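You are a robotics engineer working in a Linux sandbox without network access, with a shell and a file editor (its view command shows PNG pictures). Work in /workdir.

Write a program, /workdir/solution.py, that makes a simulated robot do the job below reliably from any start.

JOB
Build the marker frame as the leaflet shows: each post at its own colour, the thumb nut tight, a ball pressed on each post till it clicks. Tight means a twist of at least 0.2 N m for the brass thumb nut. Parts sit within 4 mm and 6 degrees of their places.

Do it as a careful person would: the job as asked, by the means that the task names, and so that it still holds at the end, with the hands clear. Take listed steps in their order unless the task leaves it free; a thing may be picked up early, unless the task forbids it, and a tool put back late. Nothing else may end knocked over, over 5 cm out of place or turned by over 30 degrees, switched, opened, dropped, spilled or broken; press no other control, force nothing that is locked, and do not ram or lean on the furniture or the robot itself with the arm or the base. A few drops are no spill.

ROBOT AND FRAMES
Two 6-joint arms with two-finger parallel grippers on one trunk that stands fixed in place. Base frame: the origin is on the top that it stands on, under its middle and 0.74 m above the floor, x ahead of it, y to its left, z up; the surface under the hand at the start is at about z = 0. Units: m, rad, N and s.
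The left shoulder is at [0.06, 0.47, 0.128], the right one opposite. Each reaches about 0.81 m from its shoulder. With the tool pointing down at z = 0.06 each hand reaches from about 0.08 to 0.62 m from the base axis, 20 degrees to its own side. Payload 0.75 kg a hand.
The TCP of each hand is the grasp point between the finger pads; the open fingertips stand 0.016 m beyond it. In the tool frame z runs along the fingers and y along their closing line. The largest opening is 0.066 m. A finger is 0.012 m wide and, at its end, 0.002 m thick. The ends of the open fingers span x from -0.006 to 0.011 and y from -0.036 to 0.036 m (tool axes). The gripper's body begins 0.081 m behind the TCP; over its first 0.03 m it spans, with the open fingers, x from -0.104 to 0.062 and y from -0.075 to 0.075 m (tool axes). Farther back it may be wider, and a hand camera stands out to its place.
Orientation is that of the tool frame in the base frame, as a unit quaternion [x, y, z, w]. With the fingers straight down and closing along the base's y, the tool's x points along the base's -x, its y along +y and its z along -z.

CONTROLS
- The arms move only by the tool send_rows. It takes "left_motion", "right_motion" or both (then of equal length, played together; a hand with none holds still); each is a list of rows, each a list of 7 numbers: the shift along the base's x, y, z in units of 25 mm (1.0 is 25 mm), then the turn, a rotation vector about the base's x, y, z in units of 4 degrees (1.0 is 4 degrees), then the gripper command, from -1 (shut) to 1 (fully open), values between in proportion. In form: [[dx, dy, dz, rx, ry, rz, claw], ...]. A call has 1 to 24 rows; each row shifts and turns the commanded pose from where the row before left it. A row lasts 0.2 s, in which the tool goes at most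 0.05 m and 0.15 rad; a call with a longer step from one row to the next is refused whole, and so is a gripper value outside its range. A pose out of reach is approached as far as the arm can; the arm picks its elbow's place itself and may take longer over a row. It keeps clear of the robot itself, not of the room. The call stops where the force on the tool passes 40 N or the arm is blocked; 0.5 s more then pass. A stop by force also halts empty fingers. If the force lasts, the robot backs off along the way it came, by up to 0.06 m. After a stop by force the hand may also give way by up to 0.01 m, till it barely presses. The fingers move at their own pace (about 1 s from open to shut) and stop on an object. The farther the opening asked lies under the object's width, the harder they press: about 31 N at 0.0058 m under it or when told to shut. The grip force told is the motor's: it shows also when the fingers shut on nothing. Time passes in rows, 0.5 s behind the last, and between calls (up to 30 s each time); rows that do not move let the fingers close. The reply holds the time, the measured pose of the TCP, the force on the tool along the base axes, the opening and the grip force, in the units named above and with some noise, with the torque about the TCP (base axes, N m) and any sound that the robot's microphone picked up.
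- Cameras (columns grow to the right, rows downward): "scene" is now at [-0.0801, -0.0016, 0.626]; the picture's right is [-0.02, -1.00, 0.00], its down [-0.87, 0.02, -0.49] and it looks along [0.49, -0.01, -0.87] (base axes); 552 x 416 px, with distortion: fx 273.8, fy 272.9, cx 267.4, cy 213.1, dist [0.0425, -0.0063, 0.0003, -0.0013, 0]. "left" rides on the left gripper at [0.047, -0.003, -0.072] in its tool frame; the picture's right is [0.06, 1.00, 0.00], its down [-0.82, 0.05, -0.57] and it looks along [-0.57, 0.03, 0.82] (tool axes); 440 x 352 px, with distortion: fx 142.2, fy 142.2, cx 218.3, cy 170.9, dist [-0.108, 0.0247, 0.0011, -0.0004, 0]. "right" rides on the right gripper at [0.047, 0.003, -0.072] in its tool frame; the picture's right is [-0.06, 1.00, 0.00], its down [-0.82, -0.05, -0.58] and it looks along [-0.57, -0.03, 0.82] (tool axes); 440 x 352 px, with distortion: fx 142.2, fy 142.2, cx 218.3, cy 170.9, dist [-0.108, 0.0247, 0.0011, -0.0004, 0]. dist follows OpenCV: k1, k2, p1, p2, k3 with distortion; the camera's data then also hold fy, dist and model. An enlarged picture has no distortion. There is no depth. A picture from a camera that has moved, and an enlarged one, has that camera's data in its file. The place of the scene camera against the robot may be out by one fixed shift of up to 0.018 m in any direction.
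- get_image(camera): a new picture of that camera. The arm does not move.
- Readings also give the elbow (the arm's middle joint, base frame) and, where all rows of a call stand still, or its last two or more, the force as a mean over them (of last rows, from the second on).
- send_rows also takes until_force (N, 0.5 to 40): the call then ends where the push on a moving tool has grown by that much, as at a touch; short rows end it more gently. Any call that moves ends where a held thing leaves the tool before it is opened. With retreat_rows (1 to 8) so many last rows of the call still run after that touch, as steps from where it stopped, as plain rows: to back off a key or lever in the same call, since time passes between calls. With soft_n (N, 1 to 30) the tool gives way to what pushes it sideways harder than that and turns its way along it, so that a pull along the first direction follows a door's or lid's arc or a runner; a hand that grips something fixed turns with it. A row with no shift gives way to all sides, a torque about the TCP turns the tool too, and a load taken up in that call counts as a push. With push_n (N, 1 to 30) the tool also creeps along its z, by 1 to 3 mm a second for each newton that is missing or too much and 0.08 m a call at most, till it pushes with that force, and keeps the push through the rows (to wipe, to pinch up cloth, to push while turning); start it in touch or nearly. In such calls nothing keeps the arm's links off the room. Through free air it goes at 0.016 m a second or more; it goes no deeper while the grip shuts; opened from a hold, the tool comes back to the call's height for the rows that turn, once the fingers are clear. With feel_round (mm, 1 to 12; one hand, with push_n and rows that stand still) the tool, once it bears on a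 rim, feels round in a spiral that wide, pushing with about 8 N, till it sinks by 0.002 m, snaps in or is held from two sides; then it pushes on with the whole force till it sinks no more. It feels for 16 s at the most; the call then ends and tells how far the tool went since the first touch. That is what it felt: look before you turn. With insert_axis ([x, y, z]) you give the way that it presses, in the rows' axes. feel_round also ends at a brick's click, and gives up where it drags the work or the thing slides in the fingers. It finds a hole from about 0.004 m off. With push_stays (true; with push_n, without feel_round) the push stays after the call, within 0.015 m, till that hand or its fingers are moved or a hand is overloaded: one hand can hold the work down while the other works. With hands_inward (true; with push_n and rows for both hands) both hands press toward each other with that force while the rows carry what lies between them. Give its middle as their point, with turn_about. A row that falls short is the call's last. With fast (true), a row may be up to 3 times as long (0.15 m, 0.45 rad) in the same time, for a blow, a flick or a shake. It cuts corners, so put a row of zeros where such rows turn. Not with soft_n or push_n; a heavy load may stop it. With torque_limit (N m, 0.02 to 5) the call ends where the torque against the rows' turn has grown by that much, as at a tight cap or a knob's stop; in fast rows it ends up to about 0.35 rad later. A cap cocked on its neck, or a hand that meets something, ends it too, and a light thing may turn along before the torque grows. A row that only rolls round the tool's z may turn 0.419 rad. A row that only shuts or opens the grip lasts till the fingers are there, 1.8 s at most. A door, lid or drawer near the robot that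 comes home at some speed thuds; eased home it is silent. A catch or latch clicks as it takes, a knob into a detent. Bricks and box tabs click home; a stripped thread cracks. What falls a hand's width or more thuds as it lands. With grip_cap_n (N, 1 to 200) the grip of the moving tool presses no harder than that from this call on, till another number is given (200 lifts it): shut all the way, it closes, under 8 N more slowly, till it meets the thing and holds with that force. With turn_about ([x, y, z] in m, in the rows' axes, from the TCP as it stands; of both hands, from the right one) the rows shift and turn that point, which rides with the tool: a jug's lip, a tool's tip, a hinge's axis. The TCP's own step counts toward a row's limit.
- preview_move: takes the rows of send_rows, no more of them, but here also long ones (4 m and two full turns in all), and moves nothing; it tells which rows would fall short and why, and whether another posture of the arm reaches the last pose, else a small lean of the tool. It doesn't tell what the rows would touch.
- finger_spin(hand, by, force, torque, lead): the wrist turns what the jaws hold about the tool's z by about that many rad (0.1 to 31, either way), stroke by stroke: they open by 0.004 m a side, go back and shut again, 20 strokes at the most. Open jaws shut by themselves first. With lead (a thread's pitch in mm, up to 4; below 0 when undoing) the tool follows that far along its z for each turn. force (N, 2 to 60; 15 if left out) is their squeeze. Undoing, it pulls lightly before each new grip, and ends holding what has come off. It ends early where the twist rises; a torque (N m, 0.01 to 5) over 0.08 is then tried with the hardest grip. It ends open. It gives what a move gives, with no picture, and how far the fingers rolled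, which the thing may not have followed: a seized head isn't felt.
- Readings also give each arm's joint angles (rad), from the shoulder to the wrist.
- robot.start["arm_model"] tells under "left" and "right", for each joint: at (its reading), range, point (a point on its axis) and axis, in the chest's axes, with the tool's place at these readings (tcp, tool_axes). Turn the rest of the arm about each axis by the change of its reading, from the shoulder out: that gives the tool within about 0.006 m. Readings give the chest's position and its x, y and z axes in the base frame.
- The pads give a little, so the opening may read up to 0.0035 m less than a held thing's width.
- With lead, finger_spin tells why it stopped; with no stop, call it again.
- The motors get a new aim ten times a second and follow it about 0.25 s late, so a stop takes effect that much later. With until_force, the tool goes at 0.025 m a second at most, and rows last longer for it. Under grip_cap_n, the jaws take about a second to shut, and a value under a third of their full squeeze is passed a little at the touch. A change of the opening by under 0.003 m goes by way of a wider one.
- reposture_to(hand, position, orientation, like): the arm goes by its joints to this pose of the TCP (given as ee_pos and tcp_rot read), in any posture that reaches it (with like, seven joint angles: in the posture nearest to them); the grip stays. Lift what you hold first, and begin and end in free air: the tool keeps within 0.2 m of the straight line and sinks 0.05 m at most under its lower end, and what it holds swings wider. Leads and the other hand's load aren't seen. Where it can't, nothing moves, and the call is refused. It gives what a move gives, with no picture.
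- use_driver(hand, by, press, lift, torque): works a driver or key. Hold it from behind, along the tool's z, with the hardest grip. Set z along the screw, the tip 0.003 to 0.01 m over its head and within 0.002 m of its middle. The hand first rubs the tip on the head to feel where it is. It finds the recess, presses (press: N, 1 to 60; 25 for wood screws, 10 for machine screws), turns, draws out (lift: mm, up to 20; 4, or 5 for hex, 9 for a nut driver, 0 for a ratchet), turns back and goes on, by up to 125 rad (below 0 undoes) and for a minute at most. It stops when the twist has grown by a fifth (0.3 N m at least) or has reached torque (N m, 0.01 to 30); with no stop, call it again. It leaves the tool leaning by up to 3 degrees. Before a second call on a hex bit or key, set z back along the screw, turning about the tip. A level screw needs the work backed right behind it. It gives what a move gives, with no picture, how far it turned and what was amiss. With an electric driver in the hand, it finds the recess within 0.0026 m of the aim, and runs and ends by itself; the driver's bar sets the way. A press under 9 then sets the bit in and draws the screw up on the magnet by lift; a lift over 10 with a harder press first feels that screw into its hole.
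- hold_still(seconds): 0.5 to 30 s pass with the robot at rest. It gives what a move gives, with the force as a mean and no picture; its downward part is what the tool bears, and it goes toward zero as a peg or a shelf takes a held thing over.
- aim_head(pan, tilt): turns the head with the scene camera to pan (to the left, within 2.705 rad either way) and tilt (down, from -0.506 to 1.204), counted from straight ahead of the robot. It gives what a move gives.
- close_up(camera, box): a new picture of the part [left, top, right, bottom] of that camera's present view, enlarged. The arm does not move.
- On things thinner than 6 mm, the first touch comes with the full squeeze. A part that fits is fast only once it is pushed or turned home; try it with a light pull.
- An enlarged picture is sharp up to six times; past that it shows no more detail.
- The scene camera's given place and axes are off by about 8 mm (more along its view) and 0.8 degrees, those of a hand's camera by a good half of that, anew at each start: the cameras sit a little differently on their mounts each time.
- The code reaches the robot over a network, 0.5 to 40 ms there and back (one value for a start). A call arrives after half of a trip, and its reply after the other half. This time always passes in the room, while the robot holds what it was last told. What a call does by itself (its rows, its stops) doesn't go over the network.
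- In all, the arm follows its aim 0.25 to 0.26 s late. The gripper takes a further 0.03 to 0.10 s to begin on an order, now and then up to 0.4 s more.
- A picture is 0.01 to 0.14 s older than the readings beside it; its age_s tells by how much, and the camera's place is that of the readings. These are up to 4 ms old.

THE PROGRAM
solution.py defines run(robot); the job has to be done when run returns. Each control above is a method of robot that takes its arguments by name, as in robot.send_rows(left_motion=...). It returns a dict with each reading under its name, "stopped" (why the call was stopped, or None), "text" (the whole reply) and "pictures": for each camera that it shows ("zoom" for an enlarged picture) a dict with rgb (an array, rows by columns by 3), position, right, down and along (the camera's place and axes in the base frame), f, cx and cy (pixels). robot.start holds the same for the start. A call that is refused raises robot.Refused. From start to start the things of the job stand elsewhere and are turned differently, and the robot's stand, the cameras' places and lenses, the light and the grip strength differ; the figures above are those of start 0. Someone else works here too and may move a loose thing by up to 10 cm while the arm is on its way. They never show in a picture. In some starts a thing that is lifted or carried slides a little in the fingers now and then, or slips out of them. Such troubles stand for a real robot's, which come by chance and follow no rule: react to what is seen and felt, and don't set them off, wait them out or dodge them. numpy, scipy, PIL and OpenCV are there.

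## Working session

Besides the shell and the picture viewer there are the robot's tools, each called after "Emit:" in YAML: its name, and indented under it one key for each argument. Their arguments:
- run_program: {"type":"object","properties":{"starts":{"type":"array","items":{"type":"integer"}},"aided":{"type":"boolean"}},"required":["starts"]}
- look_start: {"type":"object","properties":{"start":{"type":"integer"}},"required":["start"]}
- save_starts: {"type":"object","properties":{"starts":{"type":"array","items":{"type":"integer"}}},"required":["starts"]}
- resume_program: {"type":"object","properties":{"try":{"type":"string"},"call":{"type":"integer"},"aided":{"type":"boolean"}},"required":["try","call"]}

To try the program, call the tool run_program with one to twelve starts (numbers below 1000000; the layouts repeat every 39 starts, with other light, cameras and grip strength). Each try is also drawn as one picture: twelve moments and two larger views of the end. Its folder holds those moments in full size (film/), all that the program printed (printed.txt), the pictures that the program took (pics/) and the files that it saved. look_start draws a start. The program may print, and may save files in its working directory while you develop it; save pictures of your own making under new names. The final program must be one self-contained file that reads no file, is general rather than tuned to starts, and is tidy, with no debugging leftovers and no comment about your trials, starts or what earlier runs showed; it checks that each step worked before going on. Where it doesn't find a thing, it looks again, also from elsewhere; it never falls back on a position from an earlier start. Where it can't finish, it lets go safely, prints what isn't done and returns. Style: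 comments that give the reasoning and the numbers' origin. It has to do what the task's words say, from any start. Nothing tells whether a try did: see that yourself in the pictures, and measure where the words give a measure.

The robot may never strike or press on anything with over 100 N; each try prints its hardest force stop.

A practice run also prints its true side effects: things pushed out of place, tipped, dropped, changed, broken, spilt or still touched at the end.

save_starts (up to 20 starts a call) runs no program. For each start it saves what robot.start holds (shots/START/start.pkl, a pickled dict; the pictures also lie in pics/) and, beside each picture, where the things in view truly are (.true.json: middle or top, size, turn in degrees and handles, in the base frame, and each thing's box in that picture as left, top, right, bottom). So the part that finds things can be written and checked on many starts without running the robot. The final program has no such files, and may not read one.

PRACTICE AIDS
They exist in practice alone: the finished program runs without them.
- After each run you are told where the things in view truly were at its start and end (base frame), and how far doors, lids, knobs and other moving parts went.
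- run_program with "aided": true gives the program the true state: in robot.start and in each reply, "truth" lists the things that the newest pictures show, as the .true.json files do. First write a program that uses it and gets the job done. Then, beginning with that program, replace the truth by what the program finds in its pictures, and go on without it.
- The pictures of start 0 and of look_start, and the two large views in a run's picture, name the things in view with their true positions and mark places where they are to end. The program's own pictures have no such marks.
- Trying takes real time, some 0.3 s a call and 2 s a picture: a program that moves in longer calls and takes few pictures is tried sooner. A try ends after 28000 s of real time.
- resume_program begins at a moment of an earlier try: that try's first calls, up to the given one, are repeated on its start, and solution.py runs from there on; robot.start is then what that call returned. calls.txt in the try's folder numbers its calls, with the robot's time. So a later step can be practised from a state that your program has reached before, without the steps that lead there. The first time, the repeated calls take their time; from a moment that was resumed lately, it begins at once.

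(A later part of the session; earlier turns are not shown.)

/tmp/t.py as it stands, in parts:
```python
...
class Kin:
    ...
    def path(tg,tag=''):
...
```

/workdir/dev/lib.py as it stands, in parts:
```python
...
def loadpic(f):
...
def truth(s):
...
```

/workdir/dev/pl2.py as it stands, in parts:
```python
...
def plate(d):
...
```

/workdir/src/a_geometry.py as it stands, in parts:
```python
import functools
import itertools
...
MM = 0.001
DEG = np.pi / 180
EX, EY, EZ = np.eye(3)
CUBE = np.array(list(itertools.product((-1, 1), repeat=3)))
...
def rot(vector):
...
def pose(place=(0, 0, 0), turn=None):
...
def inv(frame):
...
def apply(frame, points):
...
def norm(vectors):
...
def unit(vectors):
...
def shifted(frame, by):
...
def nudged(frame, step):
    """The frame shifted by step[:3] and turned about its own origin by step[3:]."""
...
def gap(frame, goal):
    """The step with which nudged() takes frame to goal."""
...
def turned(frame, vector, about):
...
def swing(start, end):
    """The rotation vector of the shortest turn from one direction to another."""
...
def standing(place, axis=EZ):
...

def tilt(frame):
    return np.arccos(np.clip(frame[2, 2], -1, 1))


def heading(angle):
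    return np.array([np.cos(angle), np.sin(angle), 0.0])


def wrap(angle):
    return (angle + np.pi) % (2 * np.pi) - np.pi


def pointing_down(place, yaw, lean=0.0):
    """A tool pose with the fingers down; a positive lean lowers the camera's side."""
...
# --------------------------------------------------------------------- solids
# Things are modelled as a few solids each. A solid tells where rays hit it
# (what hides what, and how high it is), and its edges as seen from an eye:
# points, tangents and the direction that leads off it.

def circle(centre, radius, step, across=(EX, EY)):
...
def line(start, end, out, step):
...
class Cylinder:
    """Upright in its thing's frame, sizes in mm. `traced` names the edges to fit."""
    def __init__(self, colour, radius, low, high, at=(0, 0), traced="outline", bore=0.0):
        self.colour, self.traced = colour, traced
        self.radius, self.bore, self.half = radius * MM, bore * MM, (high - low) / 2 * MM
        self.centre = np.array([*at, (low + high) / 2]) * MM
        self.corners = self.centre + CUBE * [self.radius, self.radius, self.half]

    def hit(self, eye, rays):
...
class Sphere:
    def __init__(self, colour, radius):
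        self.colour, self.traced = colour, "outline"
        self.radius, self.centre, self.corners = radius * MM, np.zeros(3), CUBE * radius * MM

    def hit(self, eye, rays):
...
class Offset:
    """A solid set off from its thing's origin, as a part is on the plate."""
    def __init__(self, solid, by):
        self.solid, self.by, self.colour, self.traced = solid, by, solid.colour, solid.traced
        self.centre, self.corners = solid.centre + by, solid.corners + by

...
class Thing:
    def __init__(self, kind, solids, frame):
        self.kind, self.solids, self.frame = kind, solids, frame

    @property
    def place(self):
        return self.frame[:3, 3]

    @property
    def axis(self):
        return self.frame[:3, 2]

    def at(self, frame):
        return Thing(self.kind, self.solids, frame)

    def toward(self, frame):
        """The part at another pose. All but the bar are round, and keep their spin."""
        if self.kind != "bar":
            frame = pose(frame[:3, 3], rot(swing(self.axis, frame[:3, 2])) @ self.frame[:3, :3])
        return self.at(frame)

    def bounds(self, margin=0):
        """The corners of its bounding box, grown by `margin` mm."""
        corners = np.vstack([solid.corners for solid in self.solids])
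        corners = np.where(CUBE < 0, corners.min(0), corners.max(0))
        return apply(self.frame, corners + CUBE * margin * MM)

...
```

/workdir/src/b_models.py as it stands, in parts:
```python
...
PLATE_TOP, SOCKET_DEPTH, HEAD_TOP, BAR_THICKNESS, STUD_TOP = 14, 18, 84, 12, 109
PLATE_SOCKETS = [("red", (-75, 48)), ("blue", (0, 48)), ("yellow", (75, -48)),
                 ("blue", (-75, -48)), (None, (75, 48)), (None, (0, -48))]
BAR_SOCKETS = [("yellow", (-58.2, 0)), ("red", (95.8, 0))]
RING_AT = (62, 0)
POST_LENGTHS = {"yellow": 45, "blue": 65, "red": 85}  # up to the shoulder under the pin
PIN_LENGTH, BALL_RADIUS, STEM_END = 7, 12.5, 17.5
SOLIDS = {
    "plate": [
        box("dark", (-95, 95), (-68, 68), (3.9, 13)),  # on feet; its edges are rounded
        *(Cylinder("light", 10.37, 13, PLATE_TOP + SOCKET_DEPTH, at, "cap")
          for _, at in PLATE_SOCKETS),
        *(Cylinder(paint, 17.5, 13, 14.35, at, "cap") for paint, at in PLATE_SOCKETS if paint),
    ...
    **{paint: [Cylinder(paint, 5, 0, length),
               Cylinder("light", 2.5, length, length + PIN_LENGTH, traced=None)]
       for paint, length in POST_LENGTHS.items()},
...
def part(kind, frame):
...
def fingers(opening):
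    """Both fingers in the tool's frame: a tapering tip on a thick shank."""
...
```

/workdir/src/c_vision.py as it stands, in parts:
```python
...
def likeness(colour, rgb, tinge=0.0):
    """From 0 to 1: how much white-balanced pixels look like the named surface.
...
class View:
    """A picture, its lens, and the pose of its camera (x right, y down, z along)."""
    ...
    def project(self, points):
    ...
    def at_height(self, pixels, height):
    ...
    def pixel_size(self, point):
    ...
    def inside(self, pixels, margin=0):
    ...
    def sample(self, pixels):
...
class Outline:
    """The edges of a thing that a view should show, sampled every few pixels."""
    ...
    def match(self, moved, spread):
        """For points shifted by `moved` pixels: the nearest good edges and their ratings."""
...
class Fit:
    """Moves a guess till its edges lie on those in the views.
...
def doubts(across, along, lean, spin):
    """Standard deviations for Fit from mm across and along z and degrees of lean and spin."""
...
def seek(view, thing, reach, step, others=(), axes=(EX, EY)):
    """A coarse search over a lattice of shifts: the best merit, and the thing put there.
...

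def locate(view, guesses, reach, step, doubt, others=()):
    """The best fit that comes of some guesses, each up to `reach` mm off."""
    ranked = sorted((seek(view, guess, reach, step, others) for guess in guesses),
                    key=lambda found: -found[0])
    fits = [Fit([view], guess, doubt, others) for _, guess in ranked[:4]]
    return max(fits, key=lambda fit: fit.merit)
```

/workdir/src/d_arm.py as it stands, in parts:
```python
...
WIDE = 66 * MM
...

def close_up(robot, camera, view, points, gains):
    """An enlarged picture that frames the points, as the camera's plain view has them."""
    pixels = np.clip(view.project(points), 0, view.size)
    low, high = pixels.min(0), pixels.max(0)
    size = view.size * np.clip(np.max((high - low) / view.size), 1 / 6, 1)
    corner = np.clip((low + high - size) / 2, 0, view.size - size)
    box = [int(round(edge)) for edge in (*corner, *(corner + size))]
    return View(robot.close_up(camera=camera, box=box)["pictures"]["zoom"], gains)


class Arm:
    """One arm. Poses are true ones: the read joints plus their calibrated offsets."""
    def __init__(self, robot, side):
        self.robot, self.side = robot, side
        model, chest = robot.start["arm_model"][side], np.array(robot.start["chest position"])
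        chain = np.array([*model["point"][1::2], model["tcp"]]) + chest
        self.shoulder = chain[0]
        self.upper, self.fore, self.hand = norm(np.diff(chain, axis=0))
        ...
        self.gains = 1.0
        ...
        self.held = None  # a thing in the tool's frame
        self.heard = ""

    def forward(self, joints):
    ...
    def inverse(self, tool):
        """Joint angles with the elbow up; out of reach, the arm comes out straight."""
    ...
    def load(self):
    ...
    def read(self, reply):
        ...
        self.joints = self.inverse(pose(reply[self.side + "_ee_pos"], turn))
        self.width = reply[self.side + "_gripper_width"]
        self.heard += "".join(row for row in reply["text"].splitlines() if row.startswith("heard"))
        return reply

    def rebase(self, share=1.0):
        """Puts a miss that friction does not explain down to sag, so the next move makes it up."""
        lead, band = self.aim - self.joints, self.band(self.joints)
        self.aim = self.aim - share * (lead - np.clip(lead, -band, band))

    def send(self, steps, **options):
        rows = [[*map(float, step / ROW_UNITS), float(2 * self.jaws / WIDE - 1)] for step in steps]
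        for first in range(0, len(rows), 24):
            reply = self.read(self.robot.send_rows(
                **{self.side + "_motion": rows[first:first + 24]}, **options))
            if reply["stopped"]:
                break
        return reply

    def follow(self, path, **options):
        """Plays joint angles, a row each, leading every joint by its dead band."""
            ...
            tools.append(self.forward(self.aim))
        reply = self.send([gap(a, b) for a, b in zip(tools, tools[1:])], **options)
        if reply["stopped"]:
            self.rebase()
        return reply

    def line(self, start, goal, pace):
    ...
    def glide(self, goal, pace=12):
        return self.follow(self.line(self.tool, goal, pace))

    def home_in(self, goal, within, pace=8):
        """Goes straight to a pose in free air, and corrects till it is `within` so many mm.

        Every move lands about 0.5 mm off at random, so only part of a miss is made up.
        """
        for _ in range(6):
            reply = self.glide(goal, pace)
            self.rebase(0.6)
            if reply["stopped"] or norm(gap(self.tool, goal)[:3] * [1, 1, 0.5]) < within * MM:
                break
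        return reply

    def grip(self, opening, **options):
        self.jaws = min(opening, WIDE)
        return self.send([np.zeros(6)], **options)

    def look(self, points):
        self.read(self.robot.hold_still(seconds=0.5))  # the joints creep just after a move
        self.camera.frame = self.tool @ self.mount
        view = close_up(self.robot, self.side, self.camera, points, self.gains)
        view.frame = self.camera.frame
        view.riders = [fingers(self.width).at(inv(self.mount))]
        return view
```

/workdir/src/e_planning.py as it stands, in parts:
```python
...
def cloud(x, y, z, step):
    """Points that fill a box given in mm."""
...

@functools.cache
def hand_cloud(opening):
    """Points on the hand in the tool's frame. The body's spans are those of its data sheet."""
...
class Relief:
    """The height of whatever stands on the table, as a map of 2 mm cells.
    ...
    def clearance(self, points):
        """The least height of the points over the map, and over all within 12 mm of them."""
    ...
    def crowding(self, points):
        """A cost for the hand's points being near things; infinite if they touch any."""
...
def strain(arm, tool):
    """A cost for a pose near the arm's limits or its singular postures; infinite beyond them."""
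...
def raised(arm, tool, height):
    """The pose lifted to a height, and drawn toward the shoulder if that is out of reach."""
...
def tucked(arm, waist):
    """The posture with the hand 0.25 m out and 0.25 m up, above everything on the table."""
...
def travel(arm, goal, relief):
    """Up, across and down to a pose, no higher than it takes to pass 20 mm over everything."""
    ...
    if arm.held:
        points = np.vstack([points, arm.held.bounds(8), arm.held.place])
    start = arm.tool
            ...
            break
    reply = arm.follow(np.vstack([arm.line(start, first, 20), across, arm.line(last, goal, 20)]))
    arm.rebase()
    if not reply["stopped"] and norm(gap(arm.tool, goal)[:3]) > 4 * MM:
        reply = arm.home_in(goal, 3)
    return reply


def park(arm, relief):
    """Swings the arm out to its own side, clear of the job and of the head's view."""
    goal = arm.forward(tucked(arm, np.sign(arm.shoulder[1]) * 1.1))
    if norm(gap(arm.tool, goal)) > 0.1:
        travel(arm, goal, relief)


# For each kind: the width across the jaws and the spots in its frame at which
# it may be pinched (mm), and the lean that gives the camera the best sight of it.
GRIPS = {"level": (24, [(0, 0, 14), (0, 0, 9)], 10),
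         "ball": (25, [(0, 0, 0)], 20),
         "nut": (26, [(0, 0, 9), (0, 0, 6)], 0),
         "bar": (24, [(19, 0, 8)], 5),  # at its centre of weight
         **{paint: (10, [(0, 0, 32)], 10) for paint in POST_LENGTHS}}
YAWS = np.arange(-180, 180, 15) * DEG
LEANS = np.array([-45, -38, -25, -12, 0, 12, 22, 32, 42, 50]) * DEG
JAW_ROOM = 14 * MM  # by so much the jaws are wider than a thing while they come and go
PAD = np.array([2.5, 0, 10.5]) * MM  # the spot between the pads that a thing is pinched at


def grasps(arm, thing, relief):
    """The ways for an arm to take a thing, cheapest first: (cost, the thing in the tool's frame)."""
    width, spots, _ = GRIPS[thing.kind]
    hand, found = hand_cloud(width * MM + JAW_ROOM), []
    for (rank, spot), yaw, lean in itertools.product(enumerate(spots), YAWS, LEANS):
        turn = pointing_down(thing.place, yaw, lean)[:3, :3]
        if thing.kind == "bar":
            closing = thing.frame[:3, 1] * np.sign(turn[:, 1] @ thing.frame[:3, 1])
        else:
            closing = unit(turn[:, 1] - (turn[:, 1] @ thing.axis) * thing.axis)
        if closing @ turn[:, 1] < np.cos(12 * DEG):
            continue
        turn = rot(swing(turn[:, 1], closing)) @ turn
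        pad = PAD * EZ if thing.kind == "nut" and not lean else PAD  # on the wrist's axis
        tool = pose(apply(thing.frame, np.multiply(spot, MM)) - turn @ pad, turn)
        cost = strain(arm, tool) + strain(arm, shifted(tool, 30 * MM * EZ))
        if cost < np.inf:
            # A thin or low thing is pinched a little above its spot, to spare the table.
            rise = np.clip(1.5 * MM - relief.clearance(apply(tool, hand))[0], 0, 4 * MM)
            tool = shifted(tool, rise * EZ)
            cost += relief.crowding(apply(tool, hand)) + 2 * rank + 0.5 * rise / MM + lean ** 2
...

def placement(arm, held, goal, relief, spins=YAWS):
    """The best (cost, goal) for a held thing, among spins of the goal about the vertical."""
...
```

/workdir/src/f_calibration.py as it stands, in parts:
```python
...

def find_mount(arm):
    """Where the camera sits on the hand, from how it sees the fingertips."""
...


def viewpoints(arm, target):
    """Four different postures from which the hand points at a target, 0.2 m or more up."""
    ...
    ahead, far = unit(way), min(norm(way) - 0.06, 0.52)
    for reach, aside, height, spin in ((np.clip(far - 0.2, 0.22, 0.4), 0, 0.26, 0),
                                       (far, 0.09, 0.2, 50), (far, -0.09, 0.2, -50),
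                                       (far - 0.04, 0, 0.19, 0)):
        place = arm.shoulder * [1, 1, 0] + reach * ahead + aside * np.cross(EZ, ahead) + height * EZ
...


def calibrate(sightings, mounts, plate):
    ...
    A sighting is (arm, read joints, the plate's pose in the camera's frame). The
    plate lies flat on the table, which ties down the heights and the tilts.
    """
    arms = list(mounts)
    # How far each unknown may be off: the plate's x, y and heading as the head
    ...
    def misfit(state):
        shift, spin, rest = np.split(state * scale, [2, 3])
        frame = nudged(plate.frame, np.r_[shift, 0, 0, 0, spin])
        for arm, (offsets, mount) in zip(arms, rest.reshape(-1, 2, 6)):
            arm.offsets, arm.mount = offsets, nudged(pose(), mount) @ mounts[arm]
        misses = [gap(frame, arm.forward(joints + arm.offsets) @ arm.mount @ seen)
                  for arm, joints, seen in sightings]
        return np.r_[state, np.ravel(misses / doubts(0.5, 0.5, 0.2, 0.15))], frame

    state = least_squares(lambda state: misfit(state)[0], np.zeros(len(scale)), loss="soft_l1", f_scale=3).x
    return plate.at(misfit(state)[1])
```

View /workdir/view/b.png

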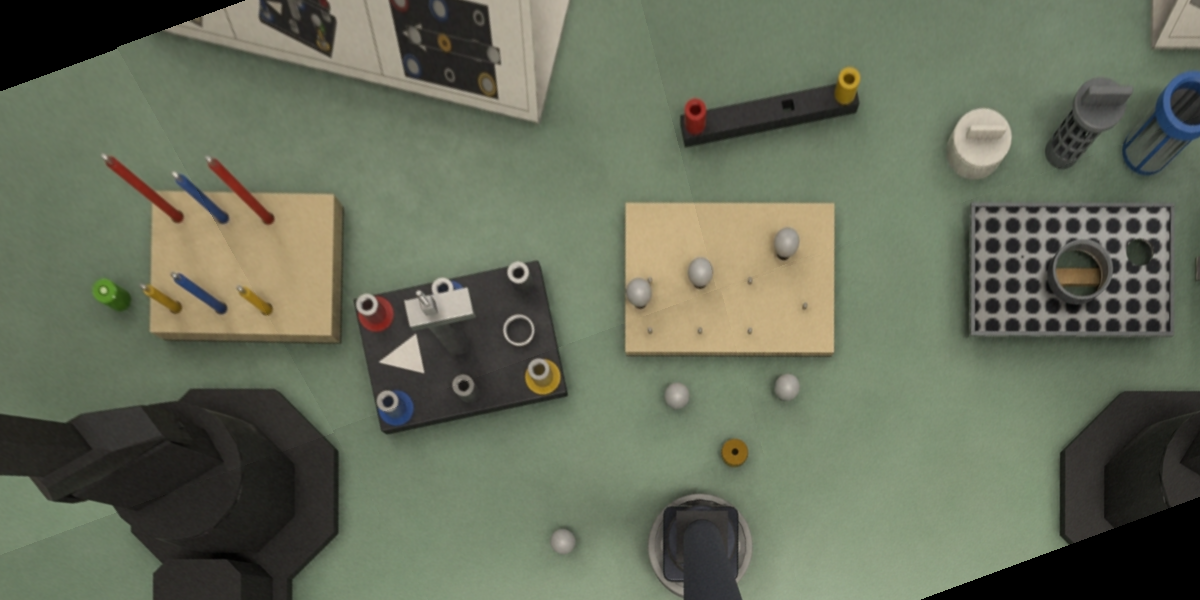

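```bash
cd /workdir && cat > /tmp/e.py <<'E'
import sys; sys.path.insert(0,'/workdir/dev')
from lib import *
for s in range(39):
    print(s,[(t['name'][-5:],t['tilt'],t['foot_top_z']) for t in truth(s) if t['tilt']>1 or (t['name'][-3:] in ('bar','nut','vel') and t['foot_top_z'][0]>.002)],end='; ')
E
python3 /tmp/e.py
cat >> src/b_models.py <<'E'
# How a loose part can rest: the tilt of its z in degrees, and its origin's height in mm.
RESTS = {"level": {0: 0, 90: 12, 180: 18}, "nut": {0: 0, 90: 13, 180: 14}, "bar": {0: 0},
         "ball": {0: STEM_END, 75: BALL_RADIUS, 180: BALL_RADIUS},
         **{paint: {0: 0, 90: 5} for paint in POST_LENGTHS}}
RACK_TOP, RACK_HOLES, TRAY_TOP, TRAY_PINS = 18, 14, 10, 6

Step = collections.namedtuple("Step", "name kind seat depth")


def leaflet():
    """The steps in the leaflet's order: the part, its seat on the plate, and how deep it goes in."""
    def step(name, kind, at, height, depth):
        return Step(name, kind, np.array([*at, height]) * MM, depth * MM)

    def posts_and_balls(where, sockets, floor):
        names = [f"{paint} post at ({x:.0f}, {y:.0f}) mm on the {where}" for paint, (x, y) in sockets]
        for name, (paint, at) in zip(names, sockets):
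            yield step(name, paint, at, floor, SOCKET_DEPTH)
        for name, (paint, at) in zip(names, sockets):
            yield step("ball on the " + name, "ball", at,
                       floor + POST_LENGTHS[paint] + STEM_END, PIN_LENGTH)

    bar_top = HEAD_TOP + BAR_THICKNESS
    return [step("bubble level", "level", RING_AT, PLATE_TOP, 4.7),
            *posts_and_balls("plate", PLATE_SOCKETS[:4], PLATE_TOP),
            step("cross bar", "bar", (0, 0), HEAD_TOP, STUD_TOP - HEAD_TOP),
            step("thumb nut", "nut", (0, 0), bar_top, STUD_TOP - bar_top),
            *posts_and_balls("bar", BAR_SOCKETS[::-1], bar_top)]


E
sed -i 's/^import functools/import collections\nimport functools/' src/a_geometry.py
cat > src/g_survey.py <<'E'
# ---------------------------------------------------------- finding the things

SHARP = 1000  # focal length of the head's panorama: about 0.7 mm a pixel on the table


def within_reach(points):
    return (np.abs(points[..., 0] - 0.25) < 0.33) & (np.abs(points[..., 1]) < 0.75)


class Head:
    def __init__(self, robot):
        self.robot, self.gains = robot, 1.0

    def aim(self, pan):
        self.robot.aim_head(pan=pan, tilt=1.13)  # sees from the mast's foot to past the arms' reach
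        self.picture = self.robot.get_image(camera="scene")["pictures"]["scene"]
        self.camera = View(self.picture)

    def tiles(self):
        size, count = self.camera.size, int(np.ceil(SHARP / self.camera.focal[0]))
        for cell in itertools.product(range(count), repeat=2):
            pixels = (cell + np.mgrid[0:1:5j, 0:1:5j].reshape(2, -1).T) * size / count
            if within_reach(self.camera.at_height(pixels, 0)).sum() > 3:
                box = np.r_[np.maximum(pixels[0] - 5, 0), np.minimum(pixels[-1] + 5, size)]
                yield self.robot.close_up(camera="scene", box=box.astype(int).tolist())["pictures"]["zoom"]

    def look(self):
        """The table in one sharp picture, pieced together from close-ups."""
        zoom = SHARP / self.camera.focal[0]
        size, middle = np.int32(self.camera.size * zoom), self.camera.middle * zoom
        rgb = np.zeros((size[1], size[0], 3), np.uint8)
        for tile in self.tiles():
            scale = SHARP / tile["f"]
            shift = middle - 0.5 - scale * (np.array([tile["cx"], tile["cy"]]) - 0.5)
            cv2.warpAffine(np.uint8(tile["rgb"]), np.c_[scale * np.eye(2), shift], tuple(size), rgb,
                           cv2.INTER_LINEAR, cv2.BORDER_TRANSPARENT)
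        view = View({**self.picture, "rgb": rgb, "f": SHARP, "fy": SHARP, "cx": middle[0],
                     "cy": middle[1], "dist": np.zeros(5)}, self.gains)
        view.frame = self.camera.frame
        return view


def white_balance(view, plate):
    """The gains under which the plate's white arrow has no colour cast."""
    arrow = apply(plate.frame, cloud((-68, -46), (-4, 4), (14.6, 14.6), 2))
    white = np.median(view.sample(view.project(arrow)), axis=0)
    return np.clip(white.mean() / (white + 1e-3), 0.85, 1.15)


def silhouette(view, things, colours=None):
    """The pixels that the things (their solids of some colours) cover, with 3 mm to spare."""
    mask = np.zeros(view.rgb.shape[:2], np.uint8)
    for thing in things:
        eye = apply(inv(thing.frame), view.eye)
        for solid in thing.solids:
            if colours is None or solid.colour in colours:
                hull = cv2.convexHull(np.int32(view.project(apply(thing.frame, solid.skin(eye)))))
                cv2.fillConvexPoly(mask, hull, 1)
                cv2.polylines(mask, [hull], True, 1, int(6 * MM / view.pixel_size(thing.place)) + 1)
    return mask > 0


def opened(mask, radius):
    """What is left of a mask where a disc of that radius fits into it."""
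    core = cv2.distanceTransform(np.uint8(mask), cv2.DIST_L2, 5) > radius
    return cv2.distanceTransform(np.uint8(~core), cv2.DIST_L2, 5) <= radius


def blobs(mask, least):
    """The pixels of each patch of a mask with at least so many, largest first."""
    count, labels, stats, _ = cv2.connectedComponentsWithStats(np.uint8(mask))
    for label in sorted(range(1, count), key=lambda label: -stats[label, 4]):
        x, y, width, height, area = stats[label]
        if area >= least:
            yield np.argwhere(labels[y:y + height, x:x + width] == label)[:, ::-1] + [x, y]


class Survey:
    """One view of the table from above, sorted by colour."""

    def __init__(self, view):
        self.view = view
        self.per_mm = MM / view.pixel_size(view.at_height(view.middle, 0))
        self.cells = view.project(Relief.ground())
        # The mat is the commonest colour; shadows change its brightness but not its tint.
        seen = view.inside(self.cells) & within_reach(Relief.ground())
        mat = np.median(view.sample(self.cells)[seen], axis=0)
        self.light = view.rgb.mean(2) / mat.mean()
        tint = view.rgb / (self.light[..., None] + 1e-3)
        self.mat = (norm(tint - mat) < 0.65 * norm(mat - mat.mean())) & (self.light > 0.25)

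    def mask(self, colour):
        mask = likeness(colour, self.view.rgb) > 0.4
        if colour == "grey":  # half a ball's width sorts out rims, pins and blurred edges
            return opened(mask & (self.light > 0.65), 5 * self.per_mm)
        return opened(mask, 1.2 * self.per_mm)

    def blobs(self, mask):
        return [blob for blob in blobs(mask, 60 * self.per_mm ** 2)
                if within_reach(self.view.at_height(blob.mean(0), 0.02))]

    def by_marks(self, thing, known, reach, doubt):
        """Finds the plate or the bar, from red and yellow patches as far apart as its own."""
        red, yellow = (next(solid.centre for solid in thing.solids if solid.colour == paint)
                       for paint in ("red", "yellow"))
        spots = [[self.view.at_height(blob.mean(0), red[2]) for blob in
                  self.blobs(self.mask(paint) & ~silhouette(self.view, known, [paint]))]
                 for paint in ("red", "yellow")]
        guesses = []
        for a, b in itertools.product(*spots):
            if abs(norm(a - b) - norm(red - yellow)) < reach * MM:
                yaw = np.arctan2(*(a - b)[1::-1]) - np.arctan2(*(red - yellow)[1::-1])
                guesses += [thing.at(pose((a + b - turn @ (red + yellow)) / 2, turn))
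                            for turn in (rot(EZ * (yaw + off * DEG)) for off in (-5, 0, 5))]
        if guesses:
            fit = locate(self.view, guesses, reach, 3, doubt, known)
            fit = Fit([self.view], fit.thing, doubt, known)
            if fit.support > 0.5:
                return fit.thing
        return None

    def boards(self):
        """The wooden rack (0.18 m long) and tray (0.21 m) that the parts come on."""
        ground = Relief.ground() + EZ * (RACK_TOP + TRAY_TOP) / 2 * MM
        hue, saturation, value = cv2.split(
            cv2.cvtColor(self.view.sample(self.view.project(ground)), cv2.COLOR_RGB2HSV))
        wood = (np.abs(hue - 40) < 18) & (np.abs(saturation - 0.3) < 0.17) & within_reach(ground)
        wood &= value > 0.85 * np.median(value[within_reach(ground)])
        wood = ~opened(~opened(wood, 1.5), 4)  # closes the gaps that the posts cut
        for cells in blobs(wood, 0.015 / Relief.CELL ** 2):
            middle, size, angle = cv2.minAreaRect(np.float32(cells[:, ::-1]))
            x, y = np.array(size) * Relief.CELL / MM / 2
            if max(x, y) < 120:
                kind, top = ("rack", RACK_TOP) if max(x, y) < 98 else ("tray", TRAY_TOP)
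                place = np.r_[np.array(middle) * Relief.CELL + Relief.CORNER, 0]
                yield Thing(kind, [box("wood", (-x, x), (-y, y), (0, top))],
                            pose(place, rot(EZ * angle * DEG)))

    def strange(self, known):
        return ~self.mat & ~silhouette(self.view, known)

    def clutter(self, known):
        """Heights for whatever else is there. Nothing is taken to be steeper than the
        leaflet on its stand, which rises 3 mm for each mm that it covers."""
        strange = cv2.remap(np.uint8(self.strange(known)), np.float32(self.cells), None,
                            cv2.INTER_NEAREST, borderValue=1)
        depth = cv2.distanceTransform(np.uint8(opened(strange, 3)), cv2.DIST_L2, 5) * Relief.CELL
        return np.minimum(3 * depth, 0.3)

    def parts(self, known, floors):
        """The small parts that account for patches of their colours which nothing known does."""
        found, bulky = [], opened(self.strange(known), 30 * self.per_mm)
        for colours, kinds in ((["red"], ["red"]), (["blue"], ["blue"]), (["green"], ["level"]),
                               (["brass", "yellow"], ["yellow", "nut"]), (["grey", "light"], ["ball"])):
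            mask = self.mask(colours[0]) & ~bulky & ~silhouette(self.view, known + found, colours)
            while patches := self.blobs(mask):
                fit = self.explain(patches[0], kinds, floors, known + found)
                if fit.support > 0.6:
                    found.append(fit.thing)
                    covered = silhouette(self.view, [fit.thing])
                    if covered[patches[0][:, 1], patches[0][:, 0]].mean() > 0.25:
                        mask &= ~covered
                        continue
                    found.pop()
                mask[patches[0][:, 1], patches[0][:, 0]] = False
        return found

    def explain(self, blob, kinds, floors, known):
        """The best fit to a patch among all the ways that those kinds of part can rest."""
        view, guesses = self.view, []
        reach = min(norm(blob - blob.mean(0)).max() / self.per_mm * 0.6, 30)
        for kind in kinds:
            for angle, height in RESTS[kind].items():
                for yaw in YAWS if angle % 180 else [0]:
                    thing = part(kind, pose(height * MM * EZ, rot(EZ * yaw) @ rot(EY * angle * DEG)))
                    guesses.append(self.grounded(thing, blob.mean(0), floors))
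        return locate(view, guesses, reach, 2, doubts(2, 1, 3, 6), known)

    def grounded(self, thing, pixel, floors):
        """The thing with its middle on a pixel's ray, resting on the highest floor that is there."""
        middle = apply(thing.frame, thing.solids[0].centre)
        for floor in sorted(floors, key=lambda floor: -floor.bounds()[:, 2].max()):
            top = floor.bounds()[:, 2].max()
            if floor.kind == "rack" and thing.kind in POST_LENGTHS and not tilt(thing.frame):
                top -= RACK_HOLES * MM
            spot = self.view.at_height(pixel, top + middle[2])
            if floor.hit(spot + EZ, -EZ[None])[0] < np.inf:
                return thing.at(shifted(thing.frame, spot - middle))
        return thing.at(shifted(thing.frame, self.view.at_height(pixel, middle[2]) - middle))


E
python3 - <<'E'
import re
p='/workdir/src/a_geometry.py'; s=open(p).read()
s=s.replace('''        self.corners = self.centre + CUBE * [self.radius, self.radius, self.half]
''','''        self.corners = np.vstack([circle(self.centre + sign * self.half * EZ, self.radius, 1)[:, :3]
                                  for sign in (1, -1)])
''')
s=s.replace('''        self.radius, self.centre, self.corners = radius * MM, np.zeros(3), CUBE * radius * MM
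''','''        self.radius, self.centre = radius * MM, np.zeros(3)
        self.corners = self.radius * unit(np.array(list(itertools.product(range(-2, 3), repeat=3))))
''')
s=s.replace('''# Things are modelled as a few solids each. A solid tells where rays hit it
# (what hides what, and how high it is), and its edges as seen from an eye:
# points, tangents and the direction that leads off it.''','''# Things are modelled as a few solids each. A solid has corners that span it, and
# tells where rays hit it (what hides what, and how high it is) and its edges as
# seen from an eye: points, tangents and the direction that leads off it.''')
open(p,'w').write(s)
p='/workdir/src/g_survey.py'; s=open(p).read()
s=s.replace("solid.skin(eye)","solid.corners").replace("        eye = apply(inv(thing.frame), view.eye)\n","")
open(p,'w').write(s)
E
cat > dev/s1.py <<'E'
from lib import *
for s in (2,14,19,24):
    S,log=pickle.load(open(f'/workdir/runs/005_start{s}/log.pkl','rb'))
    h=Head(None); h.picture=loadpic(f'/workdir/runs/005_start{s}/pics/004_scene.png'); h.camera=View(h.picture)
    h.tiles=lambda:[e[3] for e in log if e[0]=='pic' and e[1]=='tile']
    t0=time.time(); v=h.look(); sv=Survey(v); t1=time.time()
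    P=sv.by_marks(part('plate',pose()),[],21,doubts(4,12,2,2)); t=truth(s)[0]
    print(s,v.size,t1-t0,time.time()-t1,P and gap(pose([*t['centre'][:2],0],rot(EZ*t['yaw']*DEG)),P.frame)/U,white_balance(v,P))
E
cd dev && python3 s1.py
```

```text
0 []; 1 [('s bar', 0, [0.01, 0.04])]; 2 [('b nut', 90, [-0.003, 0.029])]; 3 []; 4 [('s bar', 0, [0.01, 0.04])]; 5 [('s bar', 0, [0.01, 0.04])]; 6 [('level', 0, [0.018, 0.036])]; 7 []; 8 []; 9 [('s bar', 7, [0.0, 0.047])]; 10 [('s bar', 4, [0.0, 0.043])]; 11 [('s bar', 7, [0.0, 0.046])]; 12 [('b nut', 0, [0.01, 0.024])]; 13 [('b nut', 0, [0.01, 0.024])]; 14 [('s bar', 5, [0.0, 0.045]), ('b nut', 180, [0.0, 0.014])]; 15 []; 16 [('s bar', 0, [0.01, 0.04])]; 17 [('b nut', 0, [0.01, 0.024])]; 18 []; 19 [('level', 180, [0.0, 0.018]), (' ball', 144, [-0.008, 0.034])]; 20 []; 21 [('level', 0, [0.018, 0.036])]; 22 [('b nut', 0, [0.01, 0.024])]; 23 []; 24 []; 25 [('b nut', 0, [0.01, 0.024])]; 26 []; 27 [('s bar', 0, [0.01, 0.04])]; 28 [('s bar', 4, [0.0, 0.041])]; 29 [('s bar', 0, [0.01, 0.04]), ('b nut', 0, [0.01, 0.024])]; 30 [(' ball', 158, [-0.006, 0.034])]; 31 []; 32 [('level', 0, [0.01, 0.028]), ('b nut', 0, [0.01, 0.024])]; 33 [('s bar', 10, [0.0, 0.048])]; 34 [('b nut', 0, [0.01, 0.024])]; 35 []; 36 []; 37 [('s bar', 6, [0.0, 0.042])]; 38 [('s bar', 7, [0.0, 0.04]), ('b nut', 0, [0.01, 0.024])]; 2 [2177 1641] 0.3663661479949951 0.3284323215484619 [ -2.61  -7.31 -10.16  -0.45  -0.14  -1.51] [0.98 1.01 1.  ]
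14 [2546 1918] 0.44805049896240234 0.432100772857666 [-22.04   7.19  -4.02   0.35   0.57  -0.22] [1.   0.99 1.01]
19 [2107 1588] 0.23244667053222656 0.47966933250427246 [-13.92  10.01   6.34   0.03   0.83   0.26] [0.97 1.   1.04]Traceback (most recent call last):
  File "/workdir/dev/s1.py", line 4, in <module>
    h=Head(None); h.picture=loadpic(f'/workdir/runs/005_start{s}/pics/004_scene.png'); h.camera=View(h.picture)
                            ~~~~~~~^^^^^^^^^^^^^^^^^^^^^^^^^^^^^^^^^^^^^^^^^^^^^^^^^^
  File "/workdir/dev/lib.py", line 45, in loadpic
    p=json.load(open(f[:-4]+'.json')); p['rgb']=cv2.imread(f)[:,:,::-1].copy(); return p
                ~~~~^^^^^^^^^^^^^^^^
FileNotFoundError: [Errno 2] No such file or directory: '/workdir/runs/005_start24/pics/004_scene.json'
```

```bash
cd /workdir && python3 - <<'E'
def sub(p,a,b,n=1):
    s=open(p).read(); assert s.count(a)>=1,(p,a); open(p,'w').write(s.replace(a,b) if n==0 else s.replace(a,b,n))
p='src/a_geometry.py'
sub(p,'''    def bounds(self, margin=0):
''','''    @property
    def corners(self):
        return apply(self.frame, np.vstack([solid.corners for solid in self.solids]))

    @property
    def top(self):
        return self.corners[:, 2].max()

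    def resting(self, spot):
        """The thing as it is turned, with its main solid over a spot and its underside at it."""
        middle = apply(self.frame, self.solids[0].centre)
        return self.at(shifted(self.frame, spot - np.r_[middle[:2], self.corners[:, 2].min()]))

    def bounds(self, margin=0):
''')
sub(p,'''def tilt(frame):
    return np.arccos(np.clip(frame[2, 2], -1, 1))
''','''def tilt(frame):
    return np.arccos(np.clip(frame[2, 2], -1, 1))


def flat(frame):
    """The frame laid on the table."""
    return pose(frame[:3, 3] * [1, 1, 0], rot(swing(frame[:3, 2], EZ)) @ frame[:3, :3])
''')
sub(p,'''def wrap(angle):
    return (angle + np.pi) % (2 * np.pi) - np.pi


''','')
p='src/b_models.py'
sub(p,'''# How a loose part can rest: the tilt of its z in degrees, and its origin's height in mm.
RESTS = {"level": {0: 0, 90: 12, 180: 18}, "nut": {0: 0, 90: 13, 180: 14}, "bar": {0: 0},
         "ball": {0: STEM_END, 75: BALL_RADIUS, 180: BALL_RADIUS},
         **{paint: {0: 0, 90: 5} for paint in POST_LENGTHS}}
''','''def robot_body(shoulders):
    """The foot of the head's mast and the arms' bases."""
    mast = [Cylinder("light", 50, 0, 30), box("dark", (-34, 34), (-34, 34), (30, 80))]
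    base = [Cylinder("dark", 112, 0, 20), Cylinder("dark", 65, 20, 150)]
    return [Thing("mast", mast, pose()),
            *(Thing("base", base, pose(shoulder * [1, 1, 0])) for shoulder in shoulders)]


# The tilts, in degrees, at which a loose part can rest. A ball stays put at any
# tilt from where its stem touches the table.
RESTS = {"level": (0, 90, 180), "nut": (0, 90, 180), "ball": (0, 72, 100, 125, 150, 180),
         "bar": (0,), **{paint: (0, 90) for paint in POST_LENGTHS}}
''')
sub(p,'''Cylinder("light", 2.5, length, length + PIN_LENGTH, traced=None)]''','''Cylinder("grey", 2.5, length, length + PIN_LENGTH)]''')
p='src/c_vision.py'
s=open(p).read(); s=s.replace('flat','plane'); open(p,'w').write(s)
sub(p,'''def locate(view, guesses, reach, step, doubt, others=()):
    """The best fit that comes of some guesses, each up to `reach` mm off."""
    ranked = sorted((seek(view, guess, reach, step, others) for guess in guesses),
                    key=lambda found: -found[0])
    fits = [Fit([view], guess, doubt, others) for _, guess in ranked[:4]]
    return max(fits, key=lambda fit: fit.merit)
''','''def locate(views, guesses, reach, step, doubt, others=(), axes=(EX, EY), favour=0.0):
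    """The best fit that comes of some guesses, each up to `reach` mm off.

    The first guess is the likeliest: another must beat it by the share `favour` of its points.
    """
    first, *rest = (seek(views[0], guess, reach, step, others, axes) for guess in guesses)
    ranked = [first, *sorted(rest, key=lambda found: -found[0])[:4]]
    fits = [Fit(views, guess, doubt, others) for _, guess in ranked]
    return max(fits, key=lambda fit: fit.merit + favour * fit.count * (fit is fits[0]))
''')
p='src/d_arm.py'
sub(p,'''def close_up(''','''class Setback(Exception):
    """A step did not go as planned, and the table has to be looked at anew."""


def close_up(''')
sub(p,'''        self.heard = ""
''','''        self.heard, self.upthrust = "", 0.0
''')
sub(p,'''        self.heard += ""''','''        self.upthrust = reply[self.side + "_ft_force"][2]
        self.heard += ""''')
sub(p,'''if row.startswith("heard"))
        return reply
''','''if row.startswith("heard"))
        if self.held and self.width < 0.5 * GRIPS[self.held.kind].width * MM:
            kind, self.held = self.held.kind, None
            raise Setback(f"the fingers have lost the {kind}")
        return reply
''')
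sub(p,'''    def follow(self, path, **options):''','''    def follow(self, path):''')
sub(p,'''        reply = self.send([gap(a, b) for a, b in zip(tools, tools[1:])], **options)
        if reply["stopped"]:
            self.rebase()
        return reply
''','''        stopped = self.send([gap(a, b) for a, b in zip(tools, tools[1:])])
        if stopped:
            raise Setback(f"the {self.side} arm was stopped: {stopped}")
''')
sub(p,'''    def send(self, steps, **options):
        rows''','''    def send(self, steps, **options):
        """Sends steps of the tool, a row each. Returns why they were stopped, if they were."""
        rows''')
sub(p,'''            reply = self.read(self.robot.send_rows(
                **{self.side + "_motion": rows[first:first + 24]}, **options))
            if reply["stopped"]:
                break
        return reply
''','''            motion = {self.side + "_motion": rows[first:first + 24]}
            if stopped := self.read(self.robot.send_rows(**motion, **options))["stopped"]:
                return stopped
        return None
''')
sub(p,'''        self.width = reply[self.side + "_gripper_width"]
''','''        if reply["stopped"]:
            self.aim = self.joints
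        self.width = reply[self.side + "_gripper_width"]
''')
sub(p,'''        return self.follow(self.line(self.tool, goal, pace))''','''        self.follow(self.line(self.tool, goal, pace))''')
sub(p,'''        Every move lands about 0.5 mm off at random, so only part of a miss is made up.
        """
        for _ in range(6):
            reply = self.glide(goal, pace)
            self.rebase(0.6)
            if reply["stopped"] or norm(gap(self.tool, goal)[:3] * [1, 1, 0.5]) < within * MM:
                break
        return reply

    def grip(self, opening, **options):
        self.jaws = min(opening, WIDE)
        return self.send([np.zeros(6)], **options)

    def look(self, points):
        self.read(self.robot.hold_still(seconds=0.5))  # the joints creep just after a move
        self.camera.frame = self.tool @ self.mount
        view = close_up(self.robot, self.side, self.camera, points, self.gains)
        view.frame = self.camera.frame
        view.riders = [fingers(self.width).at(inv(self.mount))]
        return view
''','''        Every move lands about 0.5 mm off at random, so only part of a miss is made up.
        Friction alone reads as up to 7 N; at twice that the hand bears on something.
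        """
        for _ in range(6):
            self.glide(goal, pace)
            if self.upthrust > 14:
                break
            self.rebase(0.6)
            if norm(gap(self.tool, goal)[:3] * [1, 1, 0.5]) < within * MM:
                break

    def press(self, force, rows=8, **options):
        self.send([np.zeros(6)] * rows, push_n=force, insert_axis=[0, 0, -1], **options)
        self.rebase()

    def roll(self, to, pace=0.4, **options):
        """Turns the last joint alone to an angle, `pace` rad a row at most."""
        angle = to - self.joints[5]
        count = int(abs(angle) / pace) + 1
        step = np.r_[0, 0, 0, self.forward(self.aim)[:3, 2] * angle / count]
        self.aim = self.aim + np.r_[np.zeros(5), angle]
        return self.send([step] * count, **options)

    def grip(self, opening):
        self.jaws = min(opening, WIDE)
        self.send([np.zeros(6)])

    def look(self, *sights):
        """A picture for each set of points, enlarged to frame them."""
        self.read(self.robot.hold_still(seconds=0.5))  # the joints creep just after a move
        self.camera.frame = self.tool @ self.mount
        views = [close_up(self.robot, self.side, self.camera, points, self.gains) for points in sights]
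        for view in views:
            view.frame, view.riders = self.camera.frame, [fingers(self.width).at(inv(self.mount))]
        return views
''')
p='src/e_planning.py'
sub(p,'''    reply = arm.follow(np.vstack([arm.line(start, first, 20), across, arm.line(last, goal, 20)]))
    arm.rebase()
    if not reply["stopped"] and norm(gap(arm.tool, goal)[:3]) > 4 * MM:
        reply = arm.home_in(goal, 3)
    return reply
''','''    arm.follow(np.vstack([arm.line(start, first, 20), across, arm.line(last, goal, 20)]))
    arm.rebase()
    if norm(gap(arm.tool, goal)[:3]) > 4 * MM:
        arm.home_in(goal, 3)
''')
sub(p,'''        points = np.vstack([points, arm.held.bounds(8), arm.held.place])''','''        points = np.vstack([points, filled(arm.held, 5)])''')
sub(p,'''@functools.cache
def hand_cloud''','''def filled(thing, margin):
    """Points that fill a thing's bounding box, grown by `margin` mm."""
    corners = thing.at(pose()).bounds(margin) / MM
    return apply(thing.frame, cloud(*zip(corners[0], corners[-1]), 15))


@functools.cache
def hand_cloud''')
s=open(p).read(); s=s[:s.index('def park(')]+'''def park(arm, relief):
    """Clears the job and the head's view: an empty hand swings out to its own side as well."""
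    goal = arm.forward(tucked(arm, arm.joints[0] if arm.held else np.sign(arm.shoulder[1]) * 1.1))
    if norm(gap(arm.tool, goal)[:3]) > 30 * MM:
        travel(arm, goal, relief)


Move = collections.namedtuple("Move", "cost arm thing held rest", defaults=[None] * 4)
NO_MOVE = Move(np.inf)
YAWS = np.arange(-180, 180, 15) * DEG
LEANS = np.array([-45, -38, -25, -12, 0, 12, 22, 32, 42, 50]) * DEG
JAW_ROOM = 14 * MM  # by so much the jaws are wider than a thing while they come and go
PAD = np.array([2.5, 0, 10.5]) * MM  # the spot between the pads that a thing is pinched at
REGRASP = 5  # the cost of setting a thing down and taking it up again


def cheapest(ways, default=None):
    return min(ways, key=lambda way: way[0], default=default)


def grasps(arm, thing, relief, failed):
    """The cheapest Move for each distinct way of holding a thing.

    Tool poses near `failed` ones cost more, so that a retry differs.
    """
    grip, found = GRIPS[thing.kind], {}
    hand = hand_cloud(grip.width * MM + JAW_ROOM)
    for (rank, spot), yaw, lean in itertools.product(enumerate(grip.spots), YAWS, LEANS):
        turn = pointing_down(thing.place, yaw, lean)[:3, :3]
        if thing.kind == "bar":
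            closing = thing.frame[:3, 1] * np.sign(turn[:, 1] @ thing.frame[:3, 1])
        else:
            closing = unit(turn[:, 1] - (turn[:, 1] @ thing.axis) * thing.axis)
        if closing @ turn[:, 1] < np.cos(14 * DEG):
            continue
        turn = rot(swing(turn[:, 1], closing)) @ turn
        pad = PAD * EZ if thing.kind == "nut" and not lean else PAD  # on the wrist's axis
        tool = pose(apply(thing.frame, np.multiply(spot, MM)) - turn @ pad, turn)
        cost = strain(arm, tool) + strain(arm, shifted(tool, 30 * MM * EZ))
        if cost < np.inf:
            # A thin or low thing is pinched a little above its spot, to spare the table.
            rise = np.clip(1.5 * MM - relief.clearance(apply(tool, hand))[0], 0, 4 * MM)
            tool = shifted(tool, rise * EZ)
            cost += relief.crowding(apply(tool, hand)) + 2 * rank + 0.5 * rise / MM + lean ** 2
            for miss in (gap(tool, other) for other in failed):
                cost += (norm(miss[:3]) < 20 * MM) * (1 + 2 * (norm(miss[3:]) < 40 * DEG))
            held = thing.at(inv(tool) @ thing.frame)
            way = rank, lean, held.frame[0, 0 if thing.kind == "bar" else 2] > -0.01
            found[way] = cheapest([found.get(way, NO_MOVE), Move(cost, arm, thing, held)])
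    return sorted((move for move in found.values() if move.arm), key=lambda move: move.cost)


def placement(arm, held, goal, relief, on_table=False):
    """The cheapest (cost, pose) for a held thing, among the spins that its goal allows."""
    hand, best = hand_cloud(GRIPS[held.kind].width * MM + JAW_ROOM), (np.inf, goal)
    for spin in YAWS if on_table or held.kind != "bar" else [0]:
        frame = turned(goal, spin * EZ, apply(goal, held.solids[0].centre))
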